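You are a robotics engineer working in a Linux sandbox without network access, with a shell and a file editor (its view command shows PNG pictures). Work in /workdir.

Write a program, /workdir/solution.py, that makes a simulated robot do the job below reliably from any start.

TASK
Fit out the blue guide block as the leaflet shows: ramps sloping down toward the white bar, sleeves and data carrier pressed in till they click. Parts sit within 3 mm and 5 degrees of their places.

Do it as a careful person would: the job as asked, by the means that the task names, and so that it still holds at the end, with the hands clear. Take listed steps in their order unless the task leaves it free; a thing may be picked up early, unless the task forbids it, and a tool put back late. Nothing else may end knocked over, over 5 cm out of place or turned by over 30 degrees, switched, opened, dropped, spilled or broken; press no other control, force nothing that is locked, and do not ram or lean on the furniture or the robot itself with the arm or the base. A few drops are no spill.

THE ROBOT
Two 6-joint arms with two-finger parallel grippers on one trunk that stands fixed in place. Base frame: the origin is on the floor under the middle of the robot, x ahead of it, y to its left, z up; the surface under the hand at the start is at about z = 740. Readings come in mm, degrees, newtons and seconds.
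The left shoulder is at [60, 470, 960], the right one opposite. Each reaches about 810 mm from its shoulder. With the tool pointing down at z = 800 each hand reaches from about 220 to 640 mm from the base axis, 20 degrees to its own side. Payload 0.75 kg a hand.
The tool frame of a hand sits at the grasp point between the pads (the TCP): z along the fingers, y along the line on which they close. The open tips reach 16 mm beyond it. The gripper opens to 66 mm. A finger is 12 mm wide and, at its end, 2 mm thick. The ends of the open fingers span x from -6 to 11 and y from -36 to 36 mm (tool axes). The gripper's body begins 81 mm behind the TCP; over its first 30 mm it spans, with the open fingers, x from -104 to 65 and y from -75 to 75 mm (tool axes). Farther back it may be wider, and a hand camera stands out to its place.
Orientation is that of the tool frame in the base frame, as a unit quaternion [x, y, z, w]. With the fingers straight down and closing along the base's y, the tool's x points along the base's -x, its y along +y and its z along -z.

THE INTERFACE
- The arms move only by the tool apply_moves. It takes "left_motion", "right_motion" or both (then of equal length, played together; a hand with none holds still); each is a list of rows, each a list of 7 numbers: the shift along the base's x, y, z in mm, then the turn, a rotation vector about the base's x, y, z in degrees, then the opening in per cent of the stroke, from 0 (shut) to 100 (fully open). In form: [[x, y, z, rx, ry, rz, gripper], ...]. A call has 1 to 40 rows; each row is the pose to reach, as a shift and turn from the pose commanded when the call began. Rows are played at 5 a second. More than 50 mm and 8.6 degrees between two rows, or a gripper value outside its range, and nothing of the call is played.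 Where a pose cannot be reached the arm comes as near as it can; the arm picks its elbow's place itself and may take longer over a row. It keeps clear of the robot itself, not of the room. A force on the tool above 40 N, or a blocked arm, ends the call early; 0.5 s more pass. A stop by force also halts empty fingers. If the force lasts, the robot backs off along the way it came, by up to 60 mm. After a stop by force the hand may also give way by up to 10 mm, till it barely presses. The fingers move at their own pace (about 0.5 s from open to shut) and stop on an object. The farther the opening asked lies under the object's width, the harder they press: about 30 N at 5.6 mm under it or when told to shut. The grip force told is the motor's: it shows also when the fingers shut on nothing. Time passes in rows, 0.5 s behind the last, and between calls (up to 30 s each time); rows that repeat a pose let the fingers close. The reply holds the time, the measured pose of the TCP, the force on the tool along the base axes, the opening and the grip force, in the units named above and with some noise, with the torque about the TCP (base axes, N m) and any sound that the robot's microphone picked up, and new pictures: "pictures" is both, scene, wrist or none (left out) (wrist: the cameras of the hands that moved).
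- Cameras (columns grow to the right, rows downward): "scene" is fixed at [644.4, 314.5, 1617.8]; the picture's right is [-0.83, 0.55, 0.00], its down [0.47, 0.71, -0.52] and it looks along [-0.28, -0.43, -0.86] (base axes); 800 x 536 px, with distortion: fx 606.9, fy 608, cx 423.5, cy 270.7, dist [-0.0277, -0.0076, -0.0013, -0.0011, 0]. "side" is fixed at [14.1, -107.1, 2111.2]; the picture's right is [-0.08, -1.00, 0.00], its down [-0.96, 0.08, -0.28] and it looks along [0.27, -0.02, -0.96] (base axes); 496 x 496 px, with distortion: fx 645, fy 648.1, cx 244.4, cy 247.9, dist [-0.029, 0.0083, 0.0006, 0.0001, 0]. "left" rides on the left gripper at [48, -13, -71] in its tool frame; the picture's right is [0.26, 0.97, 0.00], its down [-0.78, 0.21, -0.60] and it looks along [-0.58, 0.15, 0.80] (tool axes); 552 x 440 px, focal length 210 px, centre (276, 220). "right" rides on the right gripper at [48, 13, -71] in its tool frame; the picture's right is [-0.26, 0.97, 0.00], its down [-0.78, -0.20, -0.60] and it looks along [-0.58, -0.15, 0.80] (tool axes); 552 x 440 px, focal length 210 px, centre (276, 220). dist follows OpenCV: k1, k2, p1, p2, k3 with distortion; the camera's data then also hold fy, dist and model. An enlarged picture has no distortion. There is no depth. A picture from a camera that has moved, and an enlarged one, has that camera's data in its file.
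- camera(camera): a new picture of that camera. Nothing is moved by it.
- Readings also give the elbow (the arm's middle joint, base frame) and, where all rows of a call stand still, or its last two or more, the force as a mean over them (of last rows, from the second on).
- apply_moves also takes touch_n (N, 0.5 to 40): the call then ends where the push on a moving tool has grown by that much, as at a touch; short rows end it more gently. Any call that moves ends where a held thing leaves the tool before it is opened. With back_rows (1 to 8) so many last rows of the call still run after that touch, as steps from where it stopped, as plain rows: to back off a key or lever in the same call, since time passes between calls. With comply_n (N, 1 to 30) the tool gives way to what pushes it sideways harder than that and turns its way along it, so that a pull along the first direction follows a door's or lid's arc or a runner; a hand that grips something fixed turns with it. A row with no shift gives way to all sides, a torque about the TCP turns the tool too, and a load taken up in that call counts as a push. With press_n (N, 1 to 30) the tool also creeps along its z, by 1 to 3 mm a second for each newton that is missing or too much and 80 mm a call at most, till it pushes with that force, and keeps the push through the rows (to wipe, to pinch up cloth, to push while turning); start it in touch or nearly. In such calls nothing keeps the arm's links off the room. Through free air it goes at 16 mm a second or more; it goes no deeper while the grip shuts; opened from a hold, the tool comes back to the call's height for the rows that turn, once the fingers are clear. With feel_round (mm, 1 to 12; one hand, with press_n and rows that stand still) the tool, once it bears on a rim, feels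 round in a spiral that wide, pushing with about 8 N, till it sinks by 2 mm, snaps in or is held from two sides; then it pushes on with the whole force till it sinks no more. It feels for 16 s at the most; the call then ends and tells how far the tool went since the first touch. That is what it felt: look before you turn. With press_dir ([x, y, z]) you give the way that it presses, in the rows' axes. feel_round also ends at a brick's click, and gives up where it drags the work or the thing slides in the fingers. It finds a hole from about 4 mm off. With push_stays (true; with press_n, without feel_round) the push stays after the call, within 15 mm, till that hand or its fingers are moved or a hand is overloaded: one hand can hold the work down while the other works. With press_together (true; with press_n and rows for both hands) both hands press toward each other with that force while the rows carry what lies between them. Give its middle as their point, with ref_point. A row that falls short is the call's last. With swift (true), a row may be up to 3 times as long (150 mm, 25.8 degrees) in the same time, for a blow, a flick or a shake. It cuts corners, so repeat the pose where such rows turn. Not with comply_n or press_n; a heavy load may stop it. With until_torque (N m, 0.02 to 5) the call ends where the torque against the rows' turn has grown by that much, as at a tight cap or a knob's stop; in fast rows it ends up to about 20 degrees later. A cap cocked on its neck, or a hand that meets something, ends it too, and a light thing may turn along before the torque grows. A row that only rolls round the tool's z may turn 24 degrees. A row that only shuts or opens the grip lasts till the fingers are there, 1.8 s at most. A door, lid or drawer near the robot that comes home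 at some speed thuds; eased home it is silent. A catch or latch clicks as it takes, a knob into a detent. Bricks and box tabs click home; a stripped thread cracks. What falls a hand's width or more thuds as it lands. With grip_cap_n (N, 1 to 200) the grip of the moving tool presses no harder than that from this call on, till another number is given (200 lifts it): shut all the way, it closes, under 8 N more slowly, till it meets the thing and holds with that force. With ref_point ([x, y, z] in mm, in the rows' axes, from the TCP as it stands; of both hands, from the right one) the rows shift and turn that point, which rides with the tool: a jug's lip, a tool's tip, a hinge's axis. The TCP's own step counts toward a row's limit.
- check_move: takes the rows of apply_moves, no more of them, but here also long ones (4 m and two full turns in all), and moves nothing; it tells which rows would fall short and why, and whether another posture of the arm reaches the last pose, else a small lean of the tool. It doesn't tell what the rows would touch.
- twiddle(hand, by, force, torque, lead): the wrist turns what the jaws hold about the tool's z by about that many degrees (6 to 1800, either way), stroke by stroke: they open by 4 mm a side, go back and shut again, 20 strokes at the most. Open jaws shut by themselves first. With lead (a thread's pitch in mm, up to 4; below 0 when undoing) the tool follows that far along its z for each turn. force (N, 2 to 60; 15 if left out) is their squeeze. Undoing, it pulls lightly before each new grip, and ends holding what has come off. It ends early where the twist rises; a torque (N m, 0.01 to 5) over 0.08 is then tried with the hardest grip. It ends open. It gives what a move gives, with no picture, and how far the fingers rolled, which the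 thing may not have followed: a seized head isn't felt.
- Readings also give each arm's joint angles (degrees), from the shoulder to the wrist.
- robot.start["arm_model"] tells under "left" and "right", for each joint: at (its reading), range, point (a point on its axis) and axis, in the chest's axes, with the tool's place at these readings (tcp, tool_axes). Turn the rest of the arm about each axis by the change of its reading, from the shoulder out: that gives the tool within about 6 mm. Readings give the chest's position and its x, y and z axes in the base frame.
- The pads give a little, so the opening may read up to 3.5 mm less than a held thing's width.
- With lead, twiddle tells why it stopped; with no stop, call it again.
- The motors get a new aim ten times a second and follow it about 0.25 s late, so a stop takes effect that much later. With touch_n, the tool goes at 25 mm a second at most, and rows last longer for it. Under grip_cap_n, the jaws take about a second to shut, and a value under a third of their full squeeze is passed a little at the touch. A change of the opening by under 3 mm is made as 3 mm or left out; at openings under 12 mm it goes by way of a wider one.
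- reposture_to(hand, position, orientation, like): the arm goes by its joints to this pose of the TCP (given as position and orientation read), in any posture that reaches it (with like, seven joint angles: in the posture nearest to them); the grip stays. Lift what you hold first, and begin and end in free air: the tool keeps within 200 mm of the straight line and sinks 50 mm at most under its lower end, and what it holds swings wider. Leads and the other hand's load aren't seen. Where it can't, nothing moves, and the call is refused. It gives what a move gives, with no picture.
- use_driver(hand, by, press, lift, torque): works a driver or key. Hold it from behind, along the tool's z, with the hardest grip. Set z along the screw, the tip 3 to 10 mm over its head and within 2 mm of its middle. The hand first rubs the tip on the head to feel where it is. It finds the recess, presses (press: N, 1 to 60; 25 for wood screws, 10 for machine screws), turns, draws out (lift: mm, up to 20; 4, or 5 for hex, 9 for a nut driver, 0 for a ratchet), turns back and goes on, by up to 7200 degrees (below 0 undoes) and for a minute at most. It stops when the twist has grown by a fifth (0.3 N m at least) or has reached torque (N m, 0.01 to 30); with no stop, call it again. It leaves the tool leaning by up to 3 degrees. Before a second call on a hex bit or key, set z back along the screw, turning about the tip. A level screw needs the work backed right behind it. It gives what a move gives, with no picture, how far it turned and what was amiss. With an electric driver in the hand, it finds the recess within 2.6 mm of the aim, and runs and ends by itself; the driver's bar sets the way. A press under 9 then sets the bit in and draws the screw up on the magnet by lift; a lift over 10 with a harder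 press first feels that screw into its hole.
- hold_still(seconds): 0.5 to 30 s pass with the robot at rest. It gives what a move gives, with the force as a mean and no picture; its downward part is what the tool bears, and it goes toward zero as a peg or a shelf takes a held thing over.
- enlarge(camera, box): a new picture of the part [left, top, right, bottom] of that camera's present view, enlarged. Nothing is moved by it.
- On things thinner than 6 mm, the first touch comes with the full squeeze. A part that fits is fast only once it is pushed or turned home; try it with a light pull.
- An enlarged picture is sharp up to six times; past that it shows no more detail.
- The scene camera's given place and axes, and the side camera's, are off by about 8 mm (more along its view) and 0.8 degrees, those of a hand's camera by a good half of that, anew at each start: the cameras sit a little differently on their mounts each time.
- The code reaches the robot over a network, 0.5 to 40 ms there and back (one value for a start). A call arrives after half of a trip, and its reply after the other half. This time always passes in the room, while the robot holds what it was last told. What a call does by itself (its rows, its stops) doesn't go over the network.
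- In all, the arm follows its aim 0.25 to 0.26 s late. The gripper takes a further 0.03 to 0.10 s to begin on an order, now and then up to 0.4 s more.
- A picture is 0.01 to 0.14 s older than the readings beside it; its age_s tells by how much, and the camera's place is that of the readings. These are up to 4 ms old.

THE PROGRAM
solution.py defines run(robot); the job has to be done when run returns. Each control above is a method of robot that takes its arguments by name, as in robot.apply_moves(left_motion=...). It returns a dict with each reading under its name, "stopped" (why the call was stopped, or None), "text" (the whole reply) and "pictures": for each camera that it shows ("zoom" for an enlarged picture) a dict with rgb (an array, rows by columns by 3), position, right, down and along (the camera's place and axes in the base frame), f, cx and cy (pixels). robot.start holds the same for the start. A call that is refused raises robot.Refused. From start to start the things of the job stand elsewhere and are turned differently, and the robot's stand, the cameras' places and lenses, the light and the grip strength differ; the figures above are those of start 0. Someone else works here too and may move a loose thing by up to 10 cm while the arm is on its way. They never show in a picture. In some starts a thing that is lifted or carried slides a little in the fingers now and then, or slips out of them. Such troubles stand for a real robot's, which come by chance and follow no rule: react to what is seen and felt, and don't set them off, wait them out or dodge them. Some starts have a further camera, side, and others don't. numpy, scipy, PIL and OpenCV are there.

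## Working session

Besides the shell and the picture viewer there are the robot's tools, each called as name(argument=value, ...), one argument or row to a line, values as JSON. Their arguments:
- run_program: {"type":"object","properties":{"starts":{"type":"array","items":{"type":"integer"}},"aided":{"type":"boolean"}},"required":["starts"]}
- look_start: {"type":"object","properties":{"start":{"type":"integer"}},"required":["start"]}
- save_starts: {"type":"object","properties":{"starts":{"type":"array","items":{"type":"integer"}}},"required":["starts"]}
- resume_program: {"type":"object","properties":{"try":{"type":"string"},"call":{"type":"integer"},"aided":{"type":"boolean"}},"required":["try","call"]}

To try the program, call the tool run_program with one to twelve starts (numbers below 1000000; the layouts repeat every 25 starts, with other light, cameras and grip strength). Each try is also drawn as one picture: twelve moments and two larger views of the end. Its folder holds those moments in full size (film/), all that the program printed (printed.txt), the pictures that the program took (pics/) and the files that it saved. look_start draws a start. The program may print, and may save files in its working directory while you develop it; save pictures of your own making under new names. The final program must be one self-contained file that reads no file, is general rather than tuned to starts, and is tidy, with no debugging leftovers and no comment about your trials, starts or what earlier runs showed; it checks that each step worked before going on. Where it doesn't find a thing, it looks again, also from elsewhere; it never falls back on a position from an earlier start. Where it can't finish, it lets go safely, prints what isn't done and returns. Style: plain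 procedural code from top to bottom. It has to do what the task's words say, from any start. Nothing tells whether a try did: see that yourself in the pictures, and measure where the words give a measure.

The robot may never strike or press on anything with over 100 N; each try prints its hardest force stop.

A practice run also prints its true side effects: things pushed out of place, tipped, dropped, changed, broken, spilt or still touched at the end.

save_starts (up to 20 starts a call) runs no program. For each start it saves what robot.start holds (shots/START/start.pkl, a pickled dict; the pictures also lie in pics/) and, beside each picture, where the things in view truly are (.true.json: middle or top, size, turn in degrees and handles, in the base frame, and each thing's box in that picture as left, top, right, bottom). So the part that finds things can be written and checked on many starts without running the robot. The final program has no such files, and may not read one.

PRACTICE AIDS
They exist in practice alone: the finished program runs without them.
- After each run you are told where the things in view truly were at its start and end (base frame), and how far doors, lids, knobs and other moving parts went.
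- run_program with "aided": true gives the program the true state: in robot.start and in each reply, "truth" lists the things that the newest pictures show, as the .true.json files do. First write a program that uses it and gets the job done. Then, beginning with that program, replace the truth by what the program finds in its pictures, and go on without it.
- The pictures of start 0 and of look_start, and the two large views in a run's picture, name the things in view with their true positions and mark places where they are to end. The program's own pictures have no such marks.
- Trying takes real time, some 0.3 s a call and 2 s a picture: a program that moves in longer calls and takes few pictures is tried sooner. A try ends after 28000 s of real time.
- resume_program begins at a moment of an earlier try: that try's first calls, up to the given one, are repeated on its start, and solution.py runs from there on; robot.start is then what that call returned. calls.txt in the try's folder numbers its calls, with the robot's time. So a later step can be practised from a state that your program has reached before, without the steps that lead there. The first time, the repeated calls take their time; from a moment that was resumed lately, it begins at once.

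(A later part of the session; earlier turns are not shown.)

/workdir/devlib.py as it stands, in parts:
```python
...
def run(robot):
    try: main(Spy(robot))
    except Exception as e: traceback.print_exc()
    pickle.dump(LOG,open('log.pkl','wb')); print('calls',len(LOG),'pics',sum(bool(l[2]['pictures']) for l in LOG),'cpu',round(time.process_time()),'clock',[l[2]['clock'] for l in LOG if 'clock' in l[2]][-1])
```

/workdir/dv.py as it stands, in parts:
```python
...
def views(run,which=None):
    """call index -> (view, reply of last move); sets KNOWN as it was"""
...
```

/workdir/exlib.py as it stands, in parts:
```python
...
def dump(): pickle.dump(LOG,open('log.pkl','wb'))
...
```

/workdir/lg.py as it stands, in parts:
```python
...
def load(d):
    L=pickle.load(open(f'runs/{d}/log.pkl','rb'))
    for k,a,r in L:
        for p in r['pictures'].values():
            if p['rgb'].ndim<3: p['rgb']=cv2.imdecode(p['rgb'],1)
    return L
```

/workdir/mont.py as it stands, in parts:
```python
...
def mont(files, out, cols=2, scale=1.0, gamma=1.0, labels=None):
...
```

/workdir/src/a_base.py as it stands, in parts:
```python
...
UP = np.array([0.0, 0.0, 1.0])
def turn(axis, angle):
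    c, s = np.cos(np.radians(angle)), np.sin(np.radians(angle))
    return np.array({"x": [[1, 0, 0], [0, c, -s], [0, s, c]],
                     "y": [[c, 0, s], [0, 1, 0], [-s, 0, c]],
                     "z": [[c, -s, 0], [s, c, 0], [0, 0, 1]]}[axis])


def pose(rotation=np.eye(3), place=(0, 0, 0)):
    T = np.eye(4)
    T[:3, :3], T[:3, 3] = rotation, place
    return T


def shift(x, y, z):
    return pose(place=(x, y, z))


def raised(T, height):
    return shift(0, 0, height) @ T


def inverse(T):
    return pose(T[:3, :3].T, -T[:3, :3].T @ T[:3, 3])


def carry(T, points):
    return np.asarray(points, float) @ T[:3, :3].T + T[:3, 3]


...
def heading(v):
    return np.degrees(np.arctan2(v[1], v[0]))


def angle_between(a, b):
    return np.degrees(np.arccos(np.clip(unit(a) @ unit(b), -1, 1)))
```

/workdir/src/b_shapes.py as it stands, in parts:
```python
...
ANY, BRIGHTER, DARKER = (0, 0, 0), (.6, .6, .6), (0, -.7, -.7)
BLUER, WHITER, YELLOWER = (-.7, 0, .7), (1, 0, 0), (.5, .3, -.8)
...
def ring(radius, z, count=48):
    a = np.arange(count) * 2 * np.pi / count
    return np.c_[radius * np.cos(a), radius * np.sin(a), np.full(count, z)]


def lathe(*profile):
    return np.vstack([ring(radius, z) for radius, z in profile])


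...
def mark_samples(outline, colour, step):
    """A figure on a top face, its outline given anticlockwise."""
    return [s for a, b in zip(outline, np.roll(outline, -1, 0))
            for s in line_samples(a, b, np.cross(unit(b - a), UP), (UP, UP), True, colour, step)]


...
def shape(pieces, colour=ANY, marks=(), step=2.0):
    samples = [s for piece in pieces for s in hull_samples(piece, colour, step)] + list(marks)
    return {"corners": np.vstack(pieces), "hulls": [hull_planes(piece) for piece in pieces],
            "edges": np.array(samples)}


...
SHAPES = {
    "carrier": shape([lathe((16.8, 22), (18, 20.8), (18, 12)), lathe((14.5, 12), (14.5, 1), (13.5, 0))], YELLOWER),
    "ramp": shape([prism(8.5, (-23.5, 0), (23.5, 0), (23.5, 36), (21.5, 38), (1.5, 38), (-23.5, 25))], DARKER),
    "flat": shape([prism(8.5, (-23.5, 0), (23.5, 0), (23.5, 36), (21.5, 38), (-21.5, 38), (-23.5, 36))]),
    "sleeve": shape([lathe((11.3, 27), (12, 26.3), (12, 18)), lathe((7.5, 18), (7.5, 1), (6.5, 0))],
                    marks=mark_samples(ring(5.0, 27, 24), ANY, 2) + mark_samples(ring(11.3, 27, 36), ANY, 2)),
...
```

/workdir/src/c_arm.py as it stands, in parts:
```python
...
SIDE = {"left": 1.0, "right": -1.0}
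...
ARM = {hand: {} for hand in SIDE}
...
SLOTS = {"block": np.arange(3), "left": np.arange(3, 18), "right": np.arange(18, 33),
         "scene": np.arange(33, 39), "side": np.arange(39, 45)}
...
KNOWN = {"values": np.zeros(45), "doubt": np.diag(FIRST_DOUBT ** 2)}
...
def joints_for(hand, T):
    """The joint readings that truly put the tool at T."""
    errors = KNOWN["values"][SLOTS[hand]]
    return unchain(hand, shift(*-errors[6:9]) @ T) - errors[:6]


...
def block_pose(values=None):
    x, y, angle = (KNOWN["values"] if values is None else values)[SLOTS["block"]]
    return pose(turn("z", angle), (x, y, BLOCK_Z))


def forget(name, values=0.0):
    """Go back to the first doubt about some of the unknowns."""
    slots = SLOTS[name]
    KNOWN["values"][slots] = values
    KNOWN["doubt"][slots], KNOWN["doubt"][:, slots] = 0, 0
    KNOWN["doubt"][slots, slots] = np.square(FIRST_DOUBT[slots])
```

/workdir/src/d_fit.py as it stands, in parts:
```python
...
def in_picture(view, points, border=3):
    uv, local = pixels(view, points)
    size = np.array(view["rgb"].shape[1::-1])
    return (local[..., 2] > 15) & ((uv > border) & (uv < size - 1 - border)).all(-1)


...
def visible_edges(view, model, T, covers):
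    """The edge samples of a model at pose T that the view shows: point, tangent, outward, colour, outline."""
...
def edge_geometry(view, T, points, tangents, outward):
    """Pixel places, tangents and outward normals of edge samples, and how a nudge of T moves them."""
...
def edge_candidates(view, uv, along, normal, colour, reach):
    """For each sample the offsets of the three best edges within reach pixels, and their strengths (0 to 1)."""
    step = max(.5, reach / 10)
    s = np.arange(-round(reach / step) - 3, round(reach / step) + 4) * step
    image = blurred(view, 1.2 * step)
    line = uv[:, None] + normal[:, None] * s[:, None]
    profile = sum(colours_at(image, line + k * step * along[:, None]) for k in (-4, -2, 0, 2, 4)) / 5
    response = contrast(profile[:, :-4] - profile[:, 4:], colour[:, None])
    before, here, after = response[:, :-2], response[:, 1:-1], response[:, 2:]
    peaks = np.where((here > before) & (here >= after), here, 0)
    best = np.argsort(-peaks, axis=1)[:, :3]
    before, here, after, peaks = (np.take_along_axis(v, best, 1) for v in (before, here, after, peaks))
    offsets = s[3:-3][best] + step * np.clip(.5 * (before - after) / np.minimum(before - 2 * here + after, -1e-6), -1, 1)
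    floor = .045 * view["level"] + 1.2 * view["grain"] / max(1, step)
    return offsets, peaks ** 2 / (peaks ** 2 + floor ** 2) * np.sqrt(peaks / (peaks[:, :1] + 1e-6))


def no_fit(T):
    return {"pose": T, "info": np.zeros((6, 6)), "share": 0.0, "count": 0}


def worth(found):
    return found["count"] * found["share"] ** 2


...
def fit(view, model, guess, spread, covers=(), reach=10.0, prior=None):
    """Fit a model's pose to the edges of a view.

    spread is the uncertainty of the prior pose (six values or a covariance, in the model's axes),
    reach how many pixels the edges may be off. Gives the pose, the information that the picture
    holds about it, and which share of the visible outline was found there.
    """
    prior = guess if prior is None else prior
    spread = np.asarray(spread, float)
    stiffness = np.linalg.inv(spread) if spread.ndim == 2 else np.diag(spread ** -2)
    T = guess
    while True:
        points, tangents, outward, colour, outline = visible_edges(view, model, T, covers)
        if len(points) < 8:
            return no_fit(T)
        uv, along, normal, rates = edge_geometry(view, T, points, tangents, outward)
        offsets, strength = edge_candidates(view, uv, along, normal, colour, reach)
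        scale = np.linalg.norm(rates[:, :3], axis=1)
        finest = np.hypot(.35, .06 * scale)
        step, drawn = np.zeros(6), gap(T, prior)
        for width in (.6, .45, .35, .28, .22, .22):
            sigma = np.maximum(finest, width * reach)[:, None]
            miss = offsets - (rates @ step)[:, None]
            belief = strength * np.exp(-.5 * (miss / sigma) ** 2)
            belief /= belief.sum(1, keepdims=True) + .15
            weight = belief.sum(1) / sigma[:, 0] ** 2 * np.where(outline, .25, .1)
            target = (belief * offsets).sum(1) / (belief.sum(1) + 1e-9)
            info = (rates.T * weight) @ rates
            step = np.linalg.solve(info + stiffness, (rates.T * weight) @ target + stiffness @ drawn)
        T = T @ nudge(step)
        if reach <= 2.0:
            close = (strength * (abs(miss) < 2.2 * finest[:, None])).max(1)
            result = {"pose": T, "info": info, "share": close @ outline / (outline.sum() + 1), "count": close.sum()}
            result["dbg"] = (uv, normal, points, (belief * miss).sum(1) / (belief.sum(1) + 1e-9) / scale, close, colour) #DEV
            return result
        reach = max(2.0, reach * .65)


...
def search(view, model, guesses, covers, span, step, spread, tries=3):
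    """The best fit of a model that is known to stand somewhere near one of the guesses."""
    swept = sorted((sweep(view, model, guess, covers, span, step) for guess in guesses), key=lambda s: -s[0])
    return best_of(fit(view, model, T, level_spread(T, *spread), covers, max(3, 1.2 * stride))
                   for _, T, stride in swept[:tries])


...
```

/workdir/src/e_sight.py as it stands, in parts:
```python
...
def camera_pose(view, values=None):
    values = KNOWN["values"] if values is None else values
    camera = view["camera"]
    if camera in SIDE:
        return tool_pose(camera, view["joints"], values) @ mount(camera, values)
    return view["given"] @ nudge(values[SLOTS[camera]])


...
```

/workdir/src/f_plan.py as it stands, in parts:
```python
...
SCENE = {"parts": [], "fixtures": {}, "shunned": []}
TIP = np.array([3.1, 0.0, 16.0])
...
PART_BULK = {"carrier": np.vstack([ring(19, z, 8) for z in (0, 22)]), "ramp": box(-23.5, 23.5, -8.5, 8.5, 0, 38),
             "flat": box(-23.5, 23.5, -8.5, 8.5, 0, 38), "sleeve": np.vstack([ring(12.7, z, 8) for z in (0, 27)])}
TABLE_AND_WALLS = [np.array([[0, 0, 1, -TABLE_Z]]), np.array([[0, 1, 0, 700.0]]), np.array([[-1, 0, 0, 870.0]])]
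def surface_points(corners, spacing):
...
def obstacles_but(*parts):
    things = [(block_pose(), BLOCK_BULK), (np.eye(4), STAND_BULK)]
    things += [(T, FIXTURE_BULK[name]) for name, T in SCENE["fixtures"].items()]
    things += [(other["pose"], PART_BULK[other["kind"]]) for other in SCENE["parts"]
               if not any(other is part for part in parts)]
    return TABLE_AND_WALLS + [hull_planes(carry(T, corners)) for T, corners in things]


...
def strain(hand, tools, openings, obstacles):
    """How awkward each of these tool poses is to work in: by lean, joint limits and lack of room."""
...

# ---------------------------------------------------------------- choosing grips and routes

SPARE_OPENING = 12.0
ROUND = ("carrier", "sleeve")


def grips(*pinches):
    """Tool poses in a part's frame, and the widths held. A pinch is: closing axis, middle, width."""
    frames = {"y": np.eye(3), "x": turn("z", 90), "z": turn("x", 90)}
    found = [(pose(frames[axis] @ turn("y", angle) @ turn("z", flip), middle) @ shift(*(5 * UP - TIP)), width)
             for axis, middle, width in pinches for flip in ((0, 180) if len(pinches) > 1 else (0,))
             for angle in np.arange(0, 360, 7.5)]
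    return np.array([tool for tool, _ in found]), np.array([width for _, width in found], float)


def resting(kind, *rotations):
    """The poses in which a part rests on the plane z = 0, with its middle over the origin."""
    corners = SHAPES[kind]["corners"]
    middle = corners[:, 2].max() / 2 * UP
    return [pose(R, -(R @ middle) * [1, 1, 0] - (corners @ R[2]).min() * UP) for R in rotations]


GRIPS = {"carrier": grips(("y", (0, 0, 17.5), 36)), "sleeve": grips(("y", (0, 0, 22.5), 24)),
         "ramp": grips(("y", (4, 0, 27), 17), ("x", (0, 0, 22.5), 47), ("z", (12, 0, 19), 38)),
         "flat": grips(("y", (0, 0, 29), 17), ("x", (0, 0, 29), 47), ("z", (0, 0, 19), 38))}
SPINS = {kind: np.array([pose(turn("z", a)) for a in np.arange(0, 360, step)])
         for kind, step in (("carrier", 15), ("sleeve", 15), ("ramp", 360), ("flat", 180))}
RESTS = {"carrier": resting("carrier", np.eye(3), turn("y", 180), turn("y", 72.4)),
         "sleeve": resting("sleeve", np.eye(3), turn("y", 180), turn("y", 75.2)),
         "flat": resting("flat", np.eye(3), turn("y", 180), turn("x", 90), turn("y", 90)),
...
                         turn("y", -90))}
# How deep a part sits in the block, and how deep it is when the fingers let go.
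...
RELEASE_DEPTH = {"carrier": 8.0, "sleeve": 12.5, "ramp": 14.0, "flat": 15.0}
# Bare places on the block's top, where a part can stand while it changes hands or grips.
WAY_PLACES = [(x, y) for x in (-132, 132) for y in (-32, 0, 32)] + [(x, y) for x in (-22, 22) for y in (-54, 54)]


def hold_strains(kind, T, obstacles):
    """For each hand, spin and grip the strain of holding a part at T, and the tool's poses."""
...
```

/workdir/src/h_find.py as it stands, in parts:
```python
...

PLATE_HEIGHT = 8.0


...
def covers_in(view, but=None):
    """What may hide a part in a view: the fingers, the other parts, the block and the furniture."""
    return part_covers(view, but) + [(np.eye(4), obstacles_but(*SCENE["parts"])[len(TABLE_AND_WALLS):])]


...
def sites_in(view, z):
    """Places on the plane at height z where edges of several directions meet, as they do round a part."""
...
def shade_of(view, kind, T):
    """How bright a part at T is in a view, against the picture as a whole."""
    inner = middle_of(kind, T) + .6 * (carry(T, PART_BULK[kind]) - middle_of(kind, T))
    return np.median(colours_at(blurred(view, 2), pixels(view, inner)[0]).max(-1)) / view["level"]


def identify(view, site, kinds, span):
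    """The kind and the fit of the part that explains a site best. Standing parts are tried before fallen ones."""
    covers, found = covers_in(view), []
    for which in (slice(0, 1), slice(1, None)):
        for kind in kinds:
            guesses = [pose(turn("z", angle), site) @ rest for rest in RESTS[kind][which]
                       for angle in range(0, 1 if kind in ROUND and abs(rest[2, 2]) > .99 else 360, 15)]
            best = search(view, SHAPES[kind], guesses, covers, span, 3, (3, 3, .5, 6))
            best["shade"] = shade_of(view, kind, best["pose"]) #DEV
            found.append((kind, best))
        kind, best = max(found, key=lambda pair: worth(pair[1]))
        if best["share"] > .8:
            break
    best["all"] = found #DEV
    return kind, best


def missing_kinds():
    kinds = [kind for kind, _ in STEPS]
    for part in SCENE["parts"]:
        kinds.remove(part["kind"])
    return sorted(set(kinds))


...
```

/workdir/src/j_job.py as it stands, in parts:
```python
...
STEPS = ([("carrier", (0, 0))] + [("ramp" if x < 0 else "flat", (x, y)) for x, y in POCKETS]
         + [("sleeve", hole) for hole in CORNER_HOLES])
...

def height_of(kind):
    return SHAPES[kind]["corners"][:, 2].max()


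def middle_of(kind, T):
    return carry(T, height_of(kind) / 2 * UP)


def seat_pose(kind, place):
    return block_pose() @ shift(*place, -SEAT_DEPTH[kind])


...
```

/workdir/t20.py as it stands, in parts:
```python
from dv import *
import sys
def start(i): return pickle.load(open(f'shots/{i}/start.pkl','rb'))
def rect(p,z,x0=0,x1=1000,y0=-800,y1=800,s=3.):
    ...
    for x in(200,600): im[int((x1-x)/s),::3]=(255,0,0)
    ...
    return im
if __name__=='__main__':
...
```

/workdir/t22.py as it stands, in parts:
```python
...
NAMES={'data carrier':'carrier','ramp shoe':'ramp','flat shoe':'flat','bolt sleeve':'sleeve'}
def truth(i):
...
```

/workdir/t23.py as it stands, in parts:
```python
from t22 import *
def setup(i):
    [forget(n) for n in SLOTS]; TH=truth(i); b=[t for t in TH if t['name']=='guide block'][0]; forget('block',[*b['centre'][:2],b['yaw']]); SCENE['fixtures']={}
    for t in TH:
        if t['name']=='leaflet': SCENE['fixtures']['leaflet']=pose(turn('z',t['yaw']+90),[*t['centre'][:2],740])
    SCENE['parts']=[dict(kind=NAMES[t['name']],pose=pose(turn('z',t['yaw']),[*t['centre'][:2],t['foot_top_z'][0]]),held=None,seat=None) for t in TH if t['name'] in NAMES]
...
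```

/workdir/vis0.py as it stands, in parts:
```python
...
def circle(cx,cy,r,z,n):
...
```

```bash
cd /workdir && export OMP_NUM_THREADS=1 && cat > t33.py <<'E'
from t23 import *
import sys
def trueparts(i):
    TH=truth(i%25); b=[t for t in TH if t['name']=='guide block'][0]; off=shift(*(block_pose()[:2,3]-b['centre'][:2]),0)
    return [(NAMES[t['name']],off@pose(turn('z',t['yaw']),[*t['centre'][:2],t['foot_top_z'][0]])) for t in TH if t['name'] in NAMES]
def evaluate(run):
    i=int(run.split('start')[1]); L,V=views(run); SCENE.update(pickle.load(open(f'runs/{run}/scene.pkl','rb'))); SCENE['parts']=[]; R=[]; S=None
    for k,v in V.items():
        if k<40: continue
        KNOWN.update(v['known']); TP=trueparts(i)
        if L[k][0]=='camera': v['eye']=camera_pose(v); S=sites_in(v,740); continue
        if S is None or not len(S) or (k+1 in V and L[k+1][0]=='camera' and v['f']<1300 and v['camera'] not in SIDE): continue
        m=in_picture(v,S+15*UP,70)
        for site in S[m]:
            t0=time.time(); kind,f=identify(v,site,list(SHAPES),30); c=middle_of(kind,f['pose'])
            tk,T=min(TP,key=lambda p:np.linalg.norm(p[1][:2,3]-site[:2])); d0=np.linalg.norm(T[:2,3]-site[:2])
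            tk2,T2=min(TP,key=lambda p:np.linalg.norm(p[1][:2,3]-c[:2])); d=np.linalg.norm(T2[:2,3]-c[:2]); dy=(heading(f['pose'][:,0])-heading(T2[:,0])+180)%360-180
            ok=d<14 and tk2==kind and f['pose'][2,2]>.9 and (kind in ROUND or abs(dy)<10 or (kind=='flat' and abs(dy)>170))
            R.append(dict(run=run,k=k,cam=v['camera'],site=site,near=(tk,d0),kind=kind,ok=ok,d=d,dy=dy,f=f,t=time.time()-t0,tk=tk2))
        S=S[~m]
    return R
if __name__=='__main__':
    R=[r for run in sys.argv[1:] for r in evaluate(run)]; pickle.dump(R,open('my/R.pkl','wb'))
    print(len(R),np.mean([r['t'] for r in R]))
E
time python t33.py 013_start1 013_start6 013_start11; cat > t34.py <<'E'
import pickle,numpy as np
np.set_printoptions(precision=2,suppress=True,linewidth=200)
R=pickle.load(open('my/R.pkl','rb'))
for k in('carrier','ramp','flat','sleeve'):
    A=np.array([[r['f']['share'],r['f']['count'],r['f']['shade'],r['d']] for r in R if r['ok'] and r['kind']==k]); print('OK',k,len(A),np.percentile(A,[0,10,50,90,100],axis=0).T.tolist().__repr__()[:0],*np.percentile(A,[0,10,50,100],axis=0).T)
print('wrong with high share')
for r in sorted([r for r in R if not r['ok']],key=lambda r:-r['f']['share'])[:32]: print(r['run'][4:],r['k'],r['cam'],r['site'][:2],r['kind'],r['f']['pose'][2,2].round(1),'true',r['tk'],round(r['d']),round(r['dy']),'share',r['f']['share'].round(2),round(r['f']['count']),round(float(r['f']['shade']),2))
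print('missed',sum(1 for r in R if not r['ok'] and r['near'][1]<25),'of',sum(r['near'][1]<25 for r in R))
E
python t34.py
```

```text
417 0.8313463363144323
OK carrier 22  [0.62 0.74 0.82 0.95] [18.12 33.53 52.78 78.36] [0.84 0.89 1.09 1.36] [0.82 0.82 1.17 6.24]
OK ramp 67  [0.68 0.74 0.91 0.98] [ 31.15  77.54 104.65 127.79] [0.17 0.2  0.24 1.  ] [0.53 0.75 1.87 7.65]
OK flat 57  [0.65 0.8  0.91 0.98] [ 47.19  93.11 116.24 133.66] [0.63 0.92 1.19 1.63] [0.53 1.25 2.39 9.25]
OK sleeve 35  [0.23 0.51 0.67 0.8 ] [ 36.01  60.18  90.99 117.41] [0.47 0.61 0.85 1.34] [ 0.16  0.89  2.3  13.07]
wrong with high share
start1 81 right [ 498. -372.] flat -0.0 true sleeve 50 148 share 0.96 40 1.01
start1 129 left [ 526. -476.] flat -0.0 true carrier 46 -83 share 0.95 24 1.04
start11 128 left [408. 204.] flat 1.0 true ramp 2 -179 share 0.93 91 0.28
start11 128 left [398. 170.] flat 1.0 true ramp 2 -180 share 0.92 91 0.28
start11 65 right [198.  -8.] flat 1.0 true sleeve 77 155 share 0.91 40 0.04
start11 110 left [278.  12.] sleeve 1.0 true sleeve 69 65 share 0.9 11 1.25
start1 80 right [ 330. -380.] flat -0.0 true sleeve 26 -91 share 0.9 10 1.13
start1 81 right [ 540. -302.] flat -0.0 true sleeve 17 57 share 0.89 24 0.94
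start11 132 left [ 524. -578.] flat -0.0 true sleeve 44 -109 share 0.89 41 1.18
start11 57 left [196.   0.] ramp 1.0 true sleeve 112 -21 share 0.87 26 0.09
start11 74 left [622.  96.] flat 1.0 true flat 111 -102 share 0.81 24 1.28
start1 129 left [ 546. -574.] carrier 1.0 true carrier 15 3 share 0.81 67 0.94
start6 131 left [ 664. -348.] flat 1.0 true carrier 60 158 share 0.81 24 1.36
start11 128 left [438. 224.] ramp -0.0 true ramp 13 -100 share 0.81 61 0.31
start11 130 left [188.  60.] sleeve 0.3 true sleeve 134 -108 share 0.81 23 0.41
start1 64 right [454. 138.] ramp -0.0 true ramp 16 -80 share 0.8 83 0.19
start11 72 left [348. 128.] flat -0.0 true flat 5 93 share 0.8 59 1.24
start1 119 right [594. -88.] ramp 0.0 true ramp 229 -55 share 0.8 16 0.21
start1 54 left [346. 118.] flat -1.0 true flat 2 180 share 0.8 96 1.36
start6 46 side [686.  98.] flat -0.0 true flat 4 -96 share 0.79 75 1.22
start1 118 right [762. 306.] flat 1.0 true ramp 207 26 share 0.79 25 0.71
start1 54 left [370. 110.] flat -1.0 true flat 2 180 share 0.79 96 1.36
start1 54 left [398. 140.] flat -1.0 true flat 2 180 share 0.79 97 1.36
start11 74 left [598.   6.] flat 1.0 true flat 22 50 share 0.77 23 1.03
start1 118 right [636. 226.] ramp -0.0 true ramp 35 -144 share 0.76 32 0.25
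start1 108 left [490. 304.] flat -0.0 true flat 7 -76 share 0.73 62 0.95
start11 65 right [ 198. -112.] flat 0.0 true sleeve 70 -25 share 0.71 31 0.04
start11 45 side [628.  98.] flat -0.0 true flat 103 49 share 0.71 32 1.18
start6 128 left [446. 112.] flat 0.0 true ramp 124 -147 share 0.71 38 0.9
start6 109 left [680.  72.] flat -0.0 true flat 4 0 share 0.69 76 1.13
start11 56 left [326. 128.] flat 0.0 true flat 6 -110 share 0.68 102 1.44
start1 122 right [226. 208.] ramp 1.0 true flat 160 15 share 0.68 11 0.79
missed 13 of 97
real	5m51.927s
user	5m50.956s
sys	0m0.948s
```

```bash
cd /workdir && export OMP_NUM_THREADS=1 && cat > t35.py <<'E'
from t23 import *
R=pickle.load(open('my/R.pkl','rb')); VV={}
def view_of(r):
    if r['run'] not in VV: VV[r['run']]=views(r['run'])[1]
    return VV[r['run']][r['k']]
def tile(r,f=None,size=200):
    v=view_of(r); f=f or r['f']; 
    if 'dbg' not in f: return np.zeros((size,2*size,3),np.uint8)
    uv=f['dbg'][0]; k=min(6,.75*size/np.ptp(uv,axis=0).max()); c=(uv.min(0)+uv.max(0))/2
    im=cv2.warpAffine(v['rgb'],np.array([[k,0,size/2-k*c[0]],[0,k,size/2-k*c[1]]]),(size,size),flags=cv2.INTER_CUBIC); im=(255*np.clip(im/1.8/v['level'],0,1)**.8).astype(np.uint8); b=im.copy()
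    for u,cl in zip((uv-c)*k+size/2,f['dbg'][4]): cv2.circle(b,(int(u[0]*8),int(u[1]*8)),9,(int(255*(1-cl)),int(255*cl),0),-1,cv2.LINE_AA,3)
    return np.hstack([im,b])
if __name__=='__main__':
    S=[r for r in R if r['ok'] and r['kind']=='sleeve']; S=sorted(S,key=lambda r:r['f']['share'])[::3][:12]+sorted([r for r in R if r['ok'] and r['kind']=='carrier'],key=lambda r:r['f']['share'])[::6][:4]
    mont([tile(r) for r in S],'my/a.png',4,1,labels=[f"{r['cam']} {r['f']['share']:.2f} {r['f']['count']:.0f}" for r in S])
E
python t35.py
```

```text
(no output)
```

View /workdir/my/a.png

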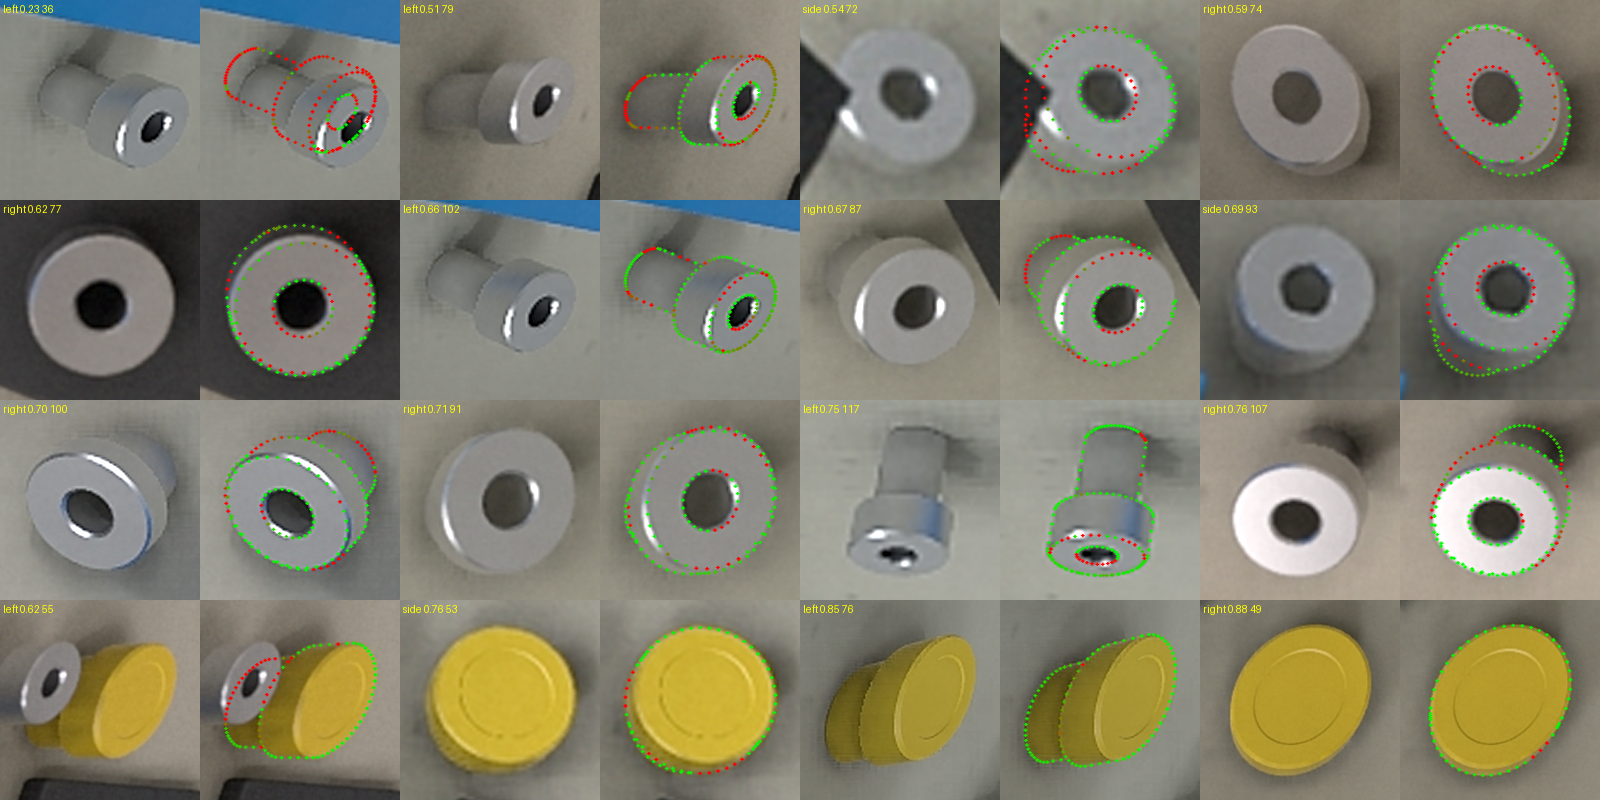

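```bash
cd /workdir && export OMP_NUM_THREADS=1 && cat > t36.py <<'E'
from t35 import *
def stats(kind,model):
    D=[];sh=[]
    for r in R:
        if r['ok'] and r['kind']==kind and r['f']['share']>.5:
            v=view_of(r); f=fit(v,model,r['f']['pose'],[2,2,3,.5,.5,.1 if kind in ROUND else 2],[],4); sh.append(f['share'])
            uv,n,P,miss,close,col=f['dbg']; uv,al,n,rates=edge_geometry(v,f['pose'],*visible_edges(v,model,f['pose'],[])[:3]); P,_,_,col,outl=visible_edges(v,model,f['pose'],[])
            o,s=edge_candidates(v,uv,al,n,col,4); sc=np.linalg.norm(rates[:,:3],axis=1)
            D.append(np.c_[np.hypot(P[:,0],P[:,1]),P[:,2],o[:,0]/sc,s[:,0],outl,(s*(abs(o)<.8)).max(1)])
    D=np.vstack(D); key=np.c_[D[:,0].round(1),np.where((D[:,1]%9>1.5)&(D[:,1]%9<7.5),D[:,1]//9*9+4,D[:,1]).round(1),D[:,4]]; print(kind,'share',np.percentile(sh,[0,10,50,90]))
    for k in np.unique(key,axis=0):
        d=D[(key==k).all(1)]
        if len(d)>25: print(k,len(d),'miss',np.percentile(d[d[:,3]>.5,2],[25,50,75]),'strength',d[:,3].mean().round(2),'close',d[:,5].mean().round(2))
if __name__=='__main__':
    m=shape([lathe((11.3, 27), (12, 26.3), (12, 18)), lathe((7.5, 18), (7.5, 1), (6.5, 0))],marks=mark_samples(ring(4.3, 26.6, 24), DARKER, 2) + mark_samples(ring(11.2, 27, 36), ANY, 2))
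    stats('sleeve',m); stats('carrier',SHAPES['carrier'])
E
python t36.py
```

```text
sleeve share [0.5  0.53 0.65 0.75]
[6.5 0.  1. ] 202 miss [0.06 0.23 0.67] strength 0.83 close 0.57
[7.  0.5 1. ] 28 miss [0.18 0.55 1.44] strength 0.76 close 0.35
[7.5 1.  1. ] 406 miss [-0.11  0.03  0.33] strength 0.76 close 0.55
[7.5 4.  1. ] 93 miss [-0.17  0.08  0.28] strength 0.77 close 0.65
[7.5 8.4 1. ] 28 miss [-0.59  0.08  0.25] strength 0.78 close 0.56
[ 7.5 13.   1. ] 46 miss [0.17 0.24 0.38] strength 0.8 close 0.69
[11.2 27.   1. ] 1152 miss [0.07 0.31 0.9 ] strength 0.89 close 0.56
[11.3 27.   1. ] 228 miss [-2.72 -0.05  0.01] strength 0.76 close 0.62
[12. 18.  1.] 733 miss [-0.29 -0.07  0.05] strength 0.84 close 0.72
[12. 19.  1.] 58 miss [-0.34 -0.23 -0.05] strength 0.88 close 0.74
[12. 22.  1.] 174 miss [-1.   -0.2  -0.03] strength 0.92 close 0.63
[12.  26.3  1. ] 575 miss [-0.41 -0.16 -0.03] strength 0.91 close 0.68
carrier share [0.36 0.48 0.81 0.95]
[13.5  0.   1. ] 142 miss [-0.11 -0.05 -0.  ] strength 0.72 close 0.67
[14.5  1.   1. ] 147 miss [-0.13 -0.07  0.07] strength 0.8 close 0.77
[14.5  4.   1. ] 45 miss [0.01 0.1  0.17] strength 0.75 close 0.69
[16.8 22.   1. ] 155 miss [-0.04  0.01  0.04] strength 0.97 close 0.97
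[18. 13.  1.] 559 miss [-0.3  -0.07  0.07] strength 0.81 close 0.64
[18.  17.5  1. ] 38 miss [-0.37 -0.26 -0.13] strength 0.88 close 0.86
[18. 22.  1.] 445 miss [-0.09 -0.01  0.03] strength 0.91 close 0.91
```

```bash
cd /workdir && export OMP_NUM_THREADS=1 && python - <<'E'
s=open('src/d_fit.py').read()
s=s.replace('finest = np.hypot(.35, .06 * scale)','finest = np.hypot(.35, .12 * scale)').replace('if reach <= 2.0:','if reach <= least_reach:').replace('        reach = max(2.0, reach * .65)','        reach = max(least_reach, reach * .65)').replace('''    T = guess
    while True:''','''    T, least_reach = guess, max(2.0, .6 * view["f"] / np.linalg.norm(guess[:3, 3] - view["eye"][:3, 3]))
    reach = max(reach, least_reach)
    while True:''')
open('src/d_fit.py','w').write(s)
E
cat > t37.py <<'E'
from t36 import *
for rb,rh in((4.3,11.9),):
    m=shape([lathe((11.2, 27), (rh, 26.3), (rh, 18.3)), lathe((7.5, 18.3), (7.5, 1), (6.5, 0))],marks=mark_samples(ring(rb, 27, 24), DARKER, 2))
    stats('sleeve',m)
stats('carrier',shape([lathe((16.8, 22), (17.9, 20.9), (17.9, 12.3)), lathe((14.5, 12.3), (14.5, 1), (13.5, 0))], YELLOWER))
E
python t37.py
```

```text
sleeve share [0.47 0.61 0.73 0.81]
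[ 4.3 27.   1. ] 768 miss [-0.2   0.05  0.24] strength 0.99 close 0.69
[6.5 0.  1. ] 202 miss [-0.06  0.07  0.46] strength 0.83 close 0.58
[7.  0.5 1. ] 28 miss [0.09 0.86 1.46] strength 0.79 close 0.34
[7.5 1.  1. ] 408 miss [-0.16 -0.01  0.46] strength 0.76 close 0.53
[7.5 4.  1. ] 95 miss [-0.11  0.06  0.3 ] strength 0.76 close 0.65
[7.5 8.6 1. ] 28 miss [-0.71  0.06  0.24] strength 0.78 close 0.58
[ 7.5 13.   1. ] 51 miss [0.15 0.27 0.46] strength 0.79 close 0.62
[11.2 27.   1. ] 228 miss [-2.62  0.12  0.21] strength 0.76 close 0.58
[11.9 18.3  1. ] 734 miss [-0.23 -0.02  0.07] strength 0.84 close 0.73
[11.9 19.3  1. ] 58 miss [-0.39 -0.09 -0.04] strength 0.89 close 0.71
[11.9 22.   1. ] 176 miss [-0.88 -0.16  0.05] strength 0.92 close 0.61
[11.9 26.3  1. ] 574 miss [-0.15  0.03  0.14] strength 0.91 close 0.76
carrier share [0.35 0.48 0.82 0.95]
[13.5  0.   1. ] 139 miss [-0.22 -0.16 -0.1 ] strength 0.72 close 0.68
[14.5  1.   1. ] 159 miss [-0.13 -0.04  0.03] strength 0.8 close 0.78
[14.5  4.   1. ] 45 miss [0.   0.1  0.16] strength 0.75 close 0.69
[16.8 22.   1. ] 155 miss [-0.02  0.02  0.05] strength 0.97 close 0.97
[17.9 13.   1. ] 560 miss [-0.21  0.    0.22] strength 0.81 close 0.61
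[17.9 17.7  1. ] 38 miss [-0.28 -0.17 -0.06] strength 0.88 close 0.86
[17.9 22.   1. ] 445 miss [-0.06  0.    0.04] strength 0.91 close 0.91
```

```bash
cd /workdir && export OMP_NUM_THREADS=1 && python - <<'E'
s=open('src/b_shapes.py').read()
a=s.index('    "sleeve": shape')
s=s[:a]+'''    "sleeve": shape([lathe((11.2, 27), (11.9, 26.3), (11.9, 18.2)), lathe((7.5, 18.2), (7.5, 1), (6.5, 0))],
                    marks=mark_samples(ring(4.3, 27, 24), DARKER, 2)),
}
'''
open('src/b_shapes.py','w').write(s)
s=open('src/h_find.py').read()
a=s.index('def identify'); b=s.index('def missing_kinds')
s=s[:a]+'''def convincing(view, kind, found):
    least_share, least_count, darkest, brightest = LOOKS[kind]
    return (found["share"] > least_share and found["count"] > least_count
            and darkest < shade_of(view, kind, found["pose"]) < brightest)


def identify(view, site, kinds, span, fallen):
    """The part that explains a site best, or None. One that has fallen over must fit clearly better."""
    covers, candidates = covers_in(view), []
    for kind in kinds:
        for rests, credit in ((RESTS[kind][:1], 1), (RESTS[kind][1:], .85))[:1 + fallen]:
            guesses = [pose(turn("z", angle), site) @ rest for rest in rests
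                       for angle in range(0, 1 if kind in ROUND and abs(rest[2, 2]) > .99 else 360, 15)]
            found = search(view, SHAPES[kind], guesses, covers, span, 3, (3, 4, .5, 6))
            found["shade"] = shade_of(view, kind, found["pose"]) #DEV
            if convincing(view, kind, found):
                candidates.append((credit * worth(found), kind, found))
    if not candidates:
        return None
    _, kind, found = max(candidates, key=lambda candidate: candidate[0])
    part = {"kind": kind, "pose": found["pose"], "held": None, "seat": None}
    part["fit"] = found #DEV
    return part


'''+s[b:]
s=s.replace('PLATE_HEIGHT = 8.0\n','''# What a fit needs to count as a part: the share of its outline, the number of edge samples, and its range of shades.
LOOKS = {"carrier": (.6, 33, .3, 9), "sleeve": (.55, 48, .3, 9), "ramp": (.68, 55, 0, .55), "flat": (.68, 55, .5, 9)}
''')
open('src/h_find.py','w').write(s)
s=open('t33.py').read()
s=s.replace("kind,f=identify(v,site,list(SHAPES),30); c=middle_of(kind,f['pose'])","p=identify(v,site,list(SHAPES),30,FALLEN); kind,f=(p['kind'],p['fit']) if p else ('flat',dict(no_fit(np.eye(4)),shade=0)); c=middle_of(kind,f['pose'])").replace("import sys","import sys,os\nFALLEN=int(os.environ.get('F',0))")
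open('t33.py','w').write(s)
s=open('t34.py').read().replace("if not r['ok']],","if not r['ok'] and r['f']['count']],")
s+='''for r in R:
    if not r['f']['count'] and r['near'][1]<25: print('  ',r['run'][4:],r['k'],r['cam'],r['near'][0],r['site'][:2],end=';')
'''
open('t34.py','w').write(s)
E
time python t33.py 013_start1 013_start6 013_start11; python t34.py
```

```text
417 0.23377844869947548
OK carrier 19  [0.63 0.75 0.85 0.95] [46.74 46.74 53.72 78.36] [0.89 0.89 1.16 1.36] [0.81 0.82 1.32 5.35]
OK ramp 68  [0.74 0.75 0.92 0.98] [ 65.62  82.74 105.03 128.6 ] [0.13 0.2  0.24 0.4 ] [0.52 0.79 1.94 7.56]
OK flat 61  [0.75 0.77 0.9  0.98] [ 56.8   91.47 117.14 134.65] [0.63 0.95 1.19 1.63] [0.52 1.21 2.4  5.29]
OK sleeve 35  [0.56 0.61 0.71 0.88] [ 49.06  57.21  74.57 105.24] [0.44 0.68 0.86 1.33] [0.43 1.01 2.35 8.03]
wrong with high share
start1 129 left [ 546. -574.] carrier 1.0 true carrier 16 3 share 0.81 67 0.94
start1 53 left [ 426. -476.] sleeve 1.0 true sleeve 16 -64 share 0.69 59 1.15
start11 128 left [450. 140.] ramp 1.0 true ramp 15 -179 share 0.68 65 0.28
missed 9 of 97
   start1 46 side flat [366. 136.];   start1 53 left sleeve [ 520. -316.];   start1 54 left ramp [454. 160.];   start1 80 right sleeve [ 330. -380.];   start1 81 right sleeve [ 540. -302.];   start6 45 side sleeve [ 610. -448.];   start11 120 right carrier [ 554. -398.];   start11 120 right carrier [ 552. -372.];   start11 132 left sleeve [ 524. -578.];
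real	1m42.787s
user	1m41.219s
sys	0m1.624s
```

```bash
cd /workdir && export OMP_NUM_THREADS=1 && python - <<'E'
s=open('src/f_plan.py').read()
a=s.index('# ---------------------------------------------------------------- choosing grips')
s=s[:a]+'''# ---------------------------------------------------------------- choosing grips and routes

SPARE_OPENING = 12.0
PINCH = TIP - 5 * UP
ROUND = ("carrier", "sleeve")


def grips(*pinches):
    """Tool poses in a part's frame, the widths held and the drawbacks. A pinch is: axis, middle, width, drawback."""
    frames = {"y": np.eye(3), "x": turn("z", 90), "z": turn("x", 90)}
    flips = (0, 180) if len({axis for axis, *_ in pinches}) > 1 else (0,)
    found = [(pose(frames[axis] @ turn("y", angle) @ turn("z", flip), middle) @ shift(*-PINCH), width, drawback)
             for axis, middle, width, drawback in pinches for flip in flips for angle in np.arange(0, 360, 7.5)]
    return [np.array(column, float) for column in zip(*found)]


def resting(kind, *rotations):
    """The poses in which a part rests on the plane z = 0, with its middle over the origin."""
    corners = SHAPES[kind]["corners"]
    middle = corners[:, 2].max() / 2 * UP
    return [pose(R, -(R @ middle) * [1, 1, 0] - (corners @ R[2]).min() * UP) for R in rotations]


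GRIPS = {"carrier": grips(("y", (0, 0, 17.5), 36, 0), ("y", (0, 0, 6.5), 29, 2)),
         "sleeve": grips(("y", (0, 0, 22.5), 24, 0), ("y", (0, 0, 9), 15, 2)),
         "ramp": grips(("y", (4, 0, 27), 17, 0), ("y", (13, 0, 30), 17, 1), ("x", (0, 0, 22.5), 47, 1),
                       ("z", (12, 0, 19), 38, 1)),
         "flat": grips(("y", (0, 0, 29), 17, 0), ("y", (13, 0, 30), 17, 1), ("x", (0, 0, 29), 47, .5),
                       ("z", (0, 0, 19), 38, 1))}
SPINS = {kind: np.array([pose(turn("z", a)) for a in np.arange(0, 360, step)])
         for kind, step in (("carrier", 10), ("sleeve", 10), ("ramp", 360), ("flat", 180))}
RESTS = {"carrier": resting("carrier", np.eye(3), turn("y", 180), turn("y", 72.4)),
         "sleeve": resting("sleeve", np.eye(3), turn("y", 180), turn("y", 75.2)),
         "flat": resting("flat", np.eye(3), turn("y", 180), turn("x", 90), turn("y", 90)),
         "ramp": resting("ramp", np.eye(3), turn("y", 207), turn("x", 90), turn("x", -90), turn("y", 90),
                         turn("y", -90))}
# How deep a part sits in the block, and how deep it is when the fingers let go.
SEAT_DEPTH = {"carrier": 12.0, "sleeve": 18.0, "ramp": 20.0, "flat": 20.0}
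RELEASE_DEPTH = {"carrier": 8.0, "sleeve": 12.5, "ramp": 13.0, "flat": 15.0}
# Bare places on the block's top, where a part can stand while it changes hands or grips.
WAY_PLACES = [(x, y) for x in (-132, 132) for y in (-32, 0, 32)] + [(x, y) for x in (-22, 22) for y in (-54, 54)]


def height_of(kind):
    return SHAPES[kind]["corners"][:, 2].max()


def middle_of(kind, T):
    return carry(T, height_of(kind) / 2 * UP)


def spins_freely(kind, T):
    return kind in ROUND and abs(T[2, 2]) > .97


def hold_strains(kind, T, obstacles, twist=0):
    """For each hand, spin and grip the strain of holding a part at T, and the tool's poses.

    With a twist the fingers come down askew by so many degrees, and turn the part as they shut.
    """
    local, widths, drawbacks = GRIPS[kind]
    tools = (T @ SPINS[kind])[:, None] @ local @ shift(*PINCH)
    tools[..., :3, :3] = turn("z", twist) @ tools[..., :3, :3]
    tools = tools @ shift(*-PINCH)
    openings = np.tile(widths, len(tools)) + SPARE_OPENING + abs(twist) / 2
    costs = np.reshape([strain(hand, tools.reshape(-1, 4, 4), openings, obstacles) for hand in SIDE], (2, len(tools), -1))
    return costs + drawbacks + (twist / np.where(widths > 30, 5, 12)) ** 2, tools


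def pick_strains(part):
    """As hold_strains, for taking up a part where it lies: by twist, hand, spin and grip."""
    twists = (0,) if spins_freely(part["kind"], part["pose"]) else (0, -7, 7, -15, 15, -25, 25, -35, 35)
    costs, tools = zip(*(hold_strains(part["kind"], part["pose"], obstacles_but(part), twist) for twist in twists))
    return np.array(costs), np.array(tools), twists


def way_poses(kind, upright, obstacles):
    """Poses on the block's top in which a part can be set down."""
    poses = [block_pose() @ pose(turn("z", angle), (x, y, 0)) @ rest for rest in RESTS[kind][:1 if upright else None]
             for x, y in WAY_PLACES for angle in range(0, 1 if spins_freely(kind, rest) else 360, 30)]
    outline = surface_points(PART_BULK[kind], 12)
    others = obstacles[len(TABLE_AND_WALLS) + 1:]
    return [T for T in poses
            if all((carry(T, outline) @ planes[:, :3].T + planes[:, 3]).max(1).min() > 6 for planes in others)]


def plan_route(part, goal):
    """The easiest way to get a part to the goal, perhaps setting it down once or twice on the way.

    Gives how to take it up, and the stops (poses in the block's frame) with the strain from each of them on.
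    """
    kind, obstacles = part["kind"], obstacles_but(part)
    first, tools, twists = pick_strains(part)
    stops = [goal] + way_poses(kind, part["pose"][2, 2] > .9, obstacles)
    costs = np.array([hold_strains(kind, raised(T, i > 0), obstacles)[0].min(1) for i, T in enumerate(stops)])
    onward = np.r_[0, np.full(len(stops) - 1, np.inf)]
    for _ in range(3):
        worth = (costs + onward[:, None, None]).min(0)
        onward[1:] = (costs[1:] + worth).min((1, 2)) + 3
    total = first + (costs + onward[:, None, None]).min(0)[:, None]
    twist, hand, spin, grip = np.unravel_index(total.argmin(), total.shape)
    local, width, _ = (column[grip] for column in GRIPS[kind])
    return {"cost": total.min(), "pick": first[twist, hand, spin, grip], "hand": list(SIDE)[hand],
            "tool": tools[twist, spin, grip], "grip": SPINS[kind][spin] @ local, "width": width, "twist": twists[twist],
            "stops": inverse(block_pose()) @ np.array(stops), "onward": onward}


def choose_stop(hand, part):
    """The best of its route's stops for a part as it is held: the stop's number, and the pose in the block's frame."""
    route = part["route"]
    poses = route["stops"][:, None] @ SPINS[part["kind"]]
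    tools = raised(block_pose() @ poses.reshape(-1, 4, 4) @ inverse(part["held"]), 1)
    costs = strain(hand, tools, route["width"] + SPARE_OPENING, obstacles_but(part))
    costs += np.nan_to_num(abs(joints_for(hand, tools) - ARM[hand]["joints"]).sum(1)) / 200
    costs = costs.reshape(poses.shape[:2]) + np.minimum(route["onward"], 50)[:, None]
    stop, spin = np.unravel_index(costs.argmin(), costs.shape)
    return (stop, poses[stop, spin]) if np.isfinite(costs.min()) else (None, None)
'''
open('src/f_plan.py','w').write(s)
s=open('src/j_job.py').read()
a=s.index('def height_of'); b=s.index('def seat_pose'); s=s[:a]+s[b:]
open('src/j_job.py','w').write(s)
s=open('src/h_find.py').read().replace('1 if kind in ROUND and abs(rest[2, 2]) > .99 else 360','1 if spins_freely(kind, rest) else 360')
open('src/h_find.py','w').write(s)
E
cat > t22.py <<'E'
from dv import *
import t20,sys
NAMES={'data carrier':'carrier','ramp shoe':'ramp','flat shoe':'flat','bolt sleeve':'sleeve'}
LEAF={0:(742,-202,-6),1:(699,-110,-15),2:(779,-59,6),3:(756,-157,7),4:(692,-195,-2),5:(766,-30,-11),6:(771,-148,-1),7:(782,-15,5),8:(769,-6,-7),9:(758,-16,-2),10:(719,-185,10),11:(720,-101,1),12:(729,-40,-10)}
def truth(i):
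    names={}
    for f in glob.glob(f'/workdir/shots/{i}/pics/*.true.json'):
        for t in json.load(open(f))['things']: names[(t['name'],tuple(t['centre']))]=t
    return list(names.values())
def setup(i):
    [forget(n) for n in SLOTS]; TH=truth(i); b=[t for t in TH if t['name']=='guide block'][0]; forget('block',[*b['centre'][:2],b['yaw']]); SCENE['fixtures']={'leaflet':pose(turn('z',LEAF[i][2]),[*LEAF[i][:2],740])}
    SCENE['parts']=[dict(kind=NAMES[t['name']],pose=pose(turn('z',t['yaw']),[*t['centre'][:2],t['foot_top_z'][0]]),held=None,seat=None) for t in TH if t['name'] in NAMES]
if __name__=='__main__':
  for i in map(int,sys.argv[1:]):
    setup(i); print('start',i,end=' '); legs=0
    for h in SIDE: ARM[h]['joints']=np.array([-20*SIDE[h],30,70,0,70,0])
    for kind,place in STEPS:
        part=min([p for p in SCENE['parts'] if p['kind']==kind and not p['seat']],key=lambda p:np.linalg.norm(p['pose'][:3,3]-seat_pose(kind,place)[:3,3])); out=f'{kind:8}{part["pose"][:2,3]} '; worst=0
        for leg in range(3):
            t0=time.time(); route=part['route']=plan_route(part,raised(seat_pose(kind,place),SEAT_DEPTH[kind]-RELEASE_DEPTH[kind])); h=route['hand']; worst=max(worst,route['pick']); legs+=1
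            if not np.isfinite(route['cost']): out+='NONE'; worst=99; break
            ARM[h]['joints']=joints_for(h,route['tool'])
            part['held']=inverse(route['grip']); stop,T=choose_stop(h,part); part['pose']=block_pose()@T
            out+=f"| {h} c{route['cost']:.1f} p{route['pick']:.1f} t{angle_between(route['tool'][:3,2],-UP):.0f} w{route['width']:.0f} tw{route['twist']} q{ARM[h]['joints'][1:3].round()}->{stop} {time.time()-t0:.1f}s "
            if stop==0: break
        part['seat']=place; part['pose']=seat_pose(kind,place)
        if worst>3.5: print('\n  ',out,end='')
    print(' legs',legs)
E
python - <<'E'
s=open('/workdir/t23.py').read(); a=s.index('def setup'); b=s.index('def top'); s=s[:a]+s[b:s.index("if __name__")]; open('/workdir/t23.py','w').write(s)
E
(python t22.py 0 1 2 3 4 5 > my/p1.txt 2>&1 &  python t22.py 6 7 8 9 10 11 12 > my/p2.txt 2>&1; wait); cat my/p1.txt my/p2.txt
```

```text
start 0  legs 10
start 1 
   ramp    [626. 171.] | left c5.8 p4.6 t30 w17 tw-15 q[66. 38.]->0 0.4s  legs 11
start 2  legs 12
start 3 
   sleeve  [ 559. -127.] NONE legs 12
start 4  legs 11
start 5  legs 11
start 6 
   flat    [658. 101.] | left c10.4 p4.6 t45 w47 tw0 q[66. 47.]->68 0.6s | right c0.1 p0.0 t0 w17 tw0 q[48. 52.]->0 0.6s  legs 13
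start 7  legs 12
start 8  legs 12
start 9 
   carrier [615. -85.] NONE legs 11
start 10 
   flat    [642.  87.] | left c10.1 p6.9 t45 w47 tw7 q[67. 43.]->0 0.9s  legs 11
start 11 
   flat    [547.  35.] NONE legs 10
start 12 
   flat    [535.  19.] NONE legs 10
```

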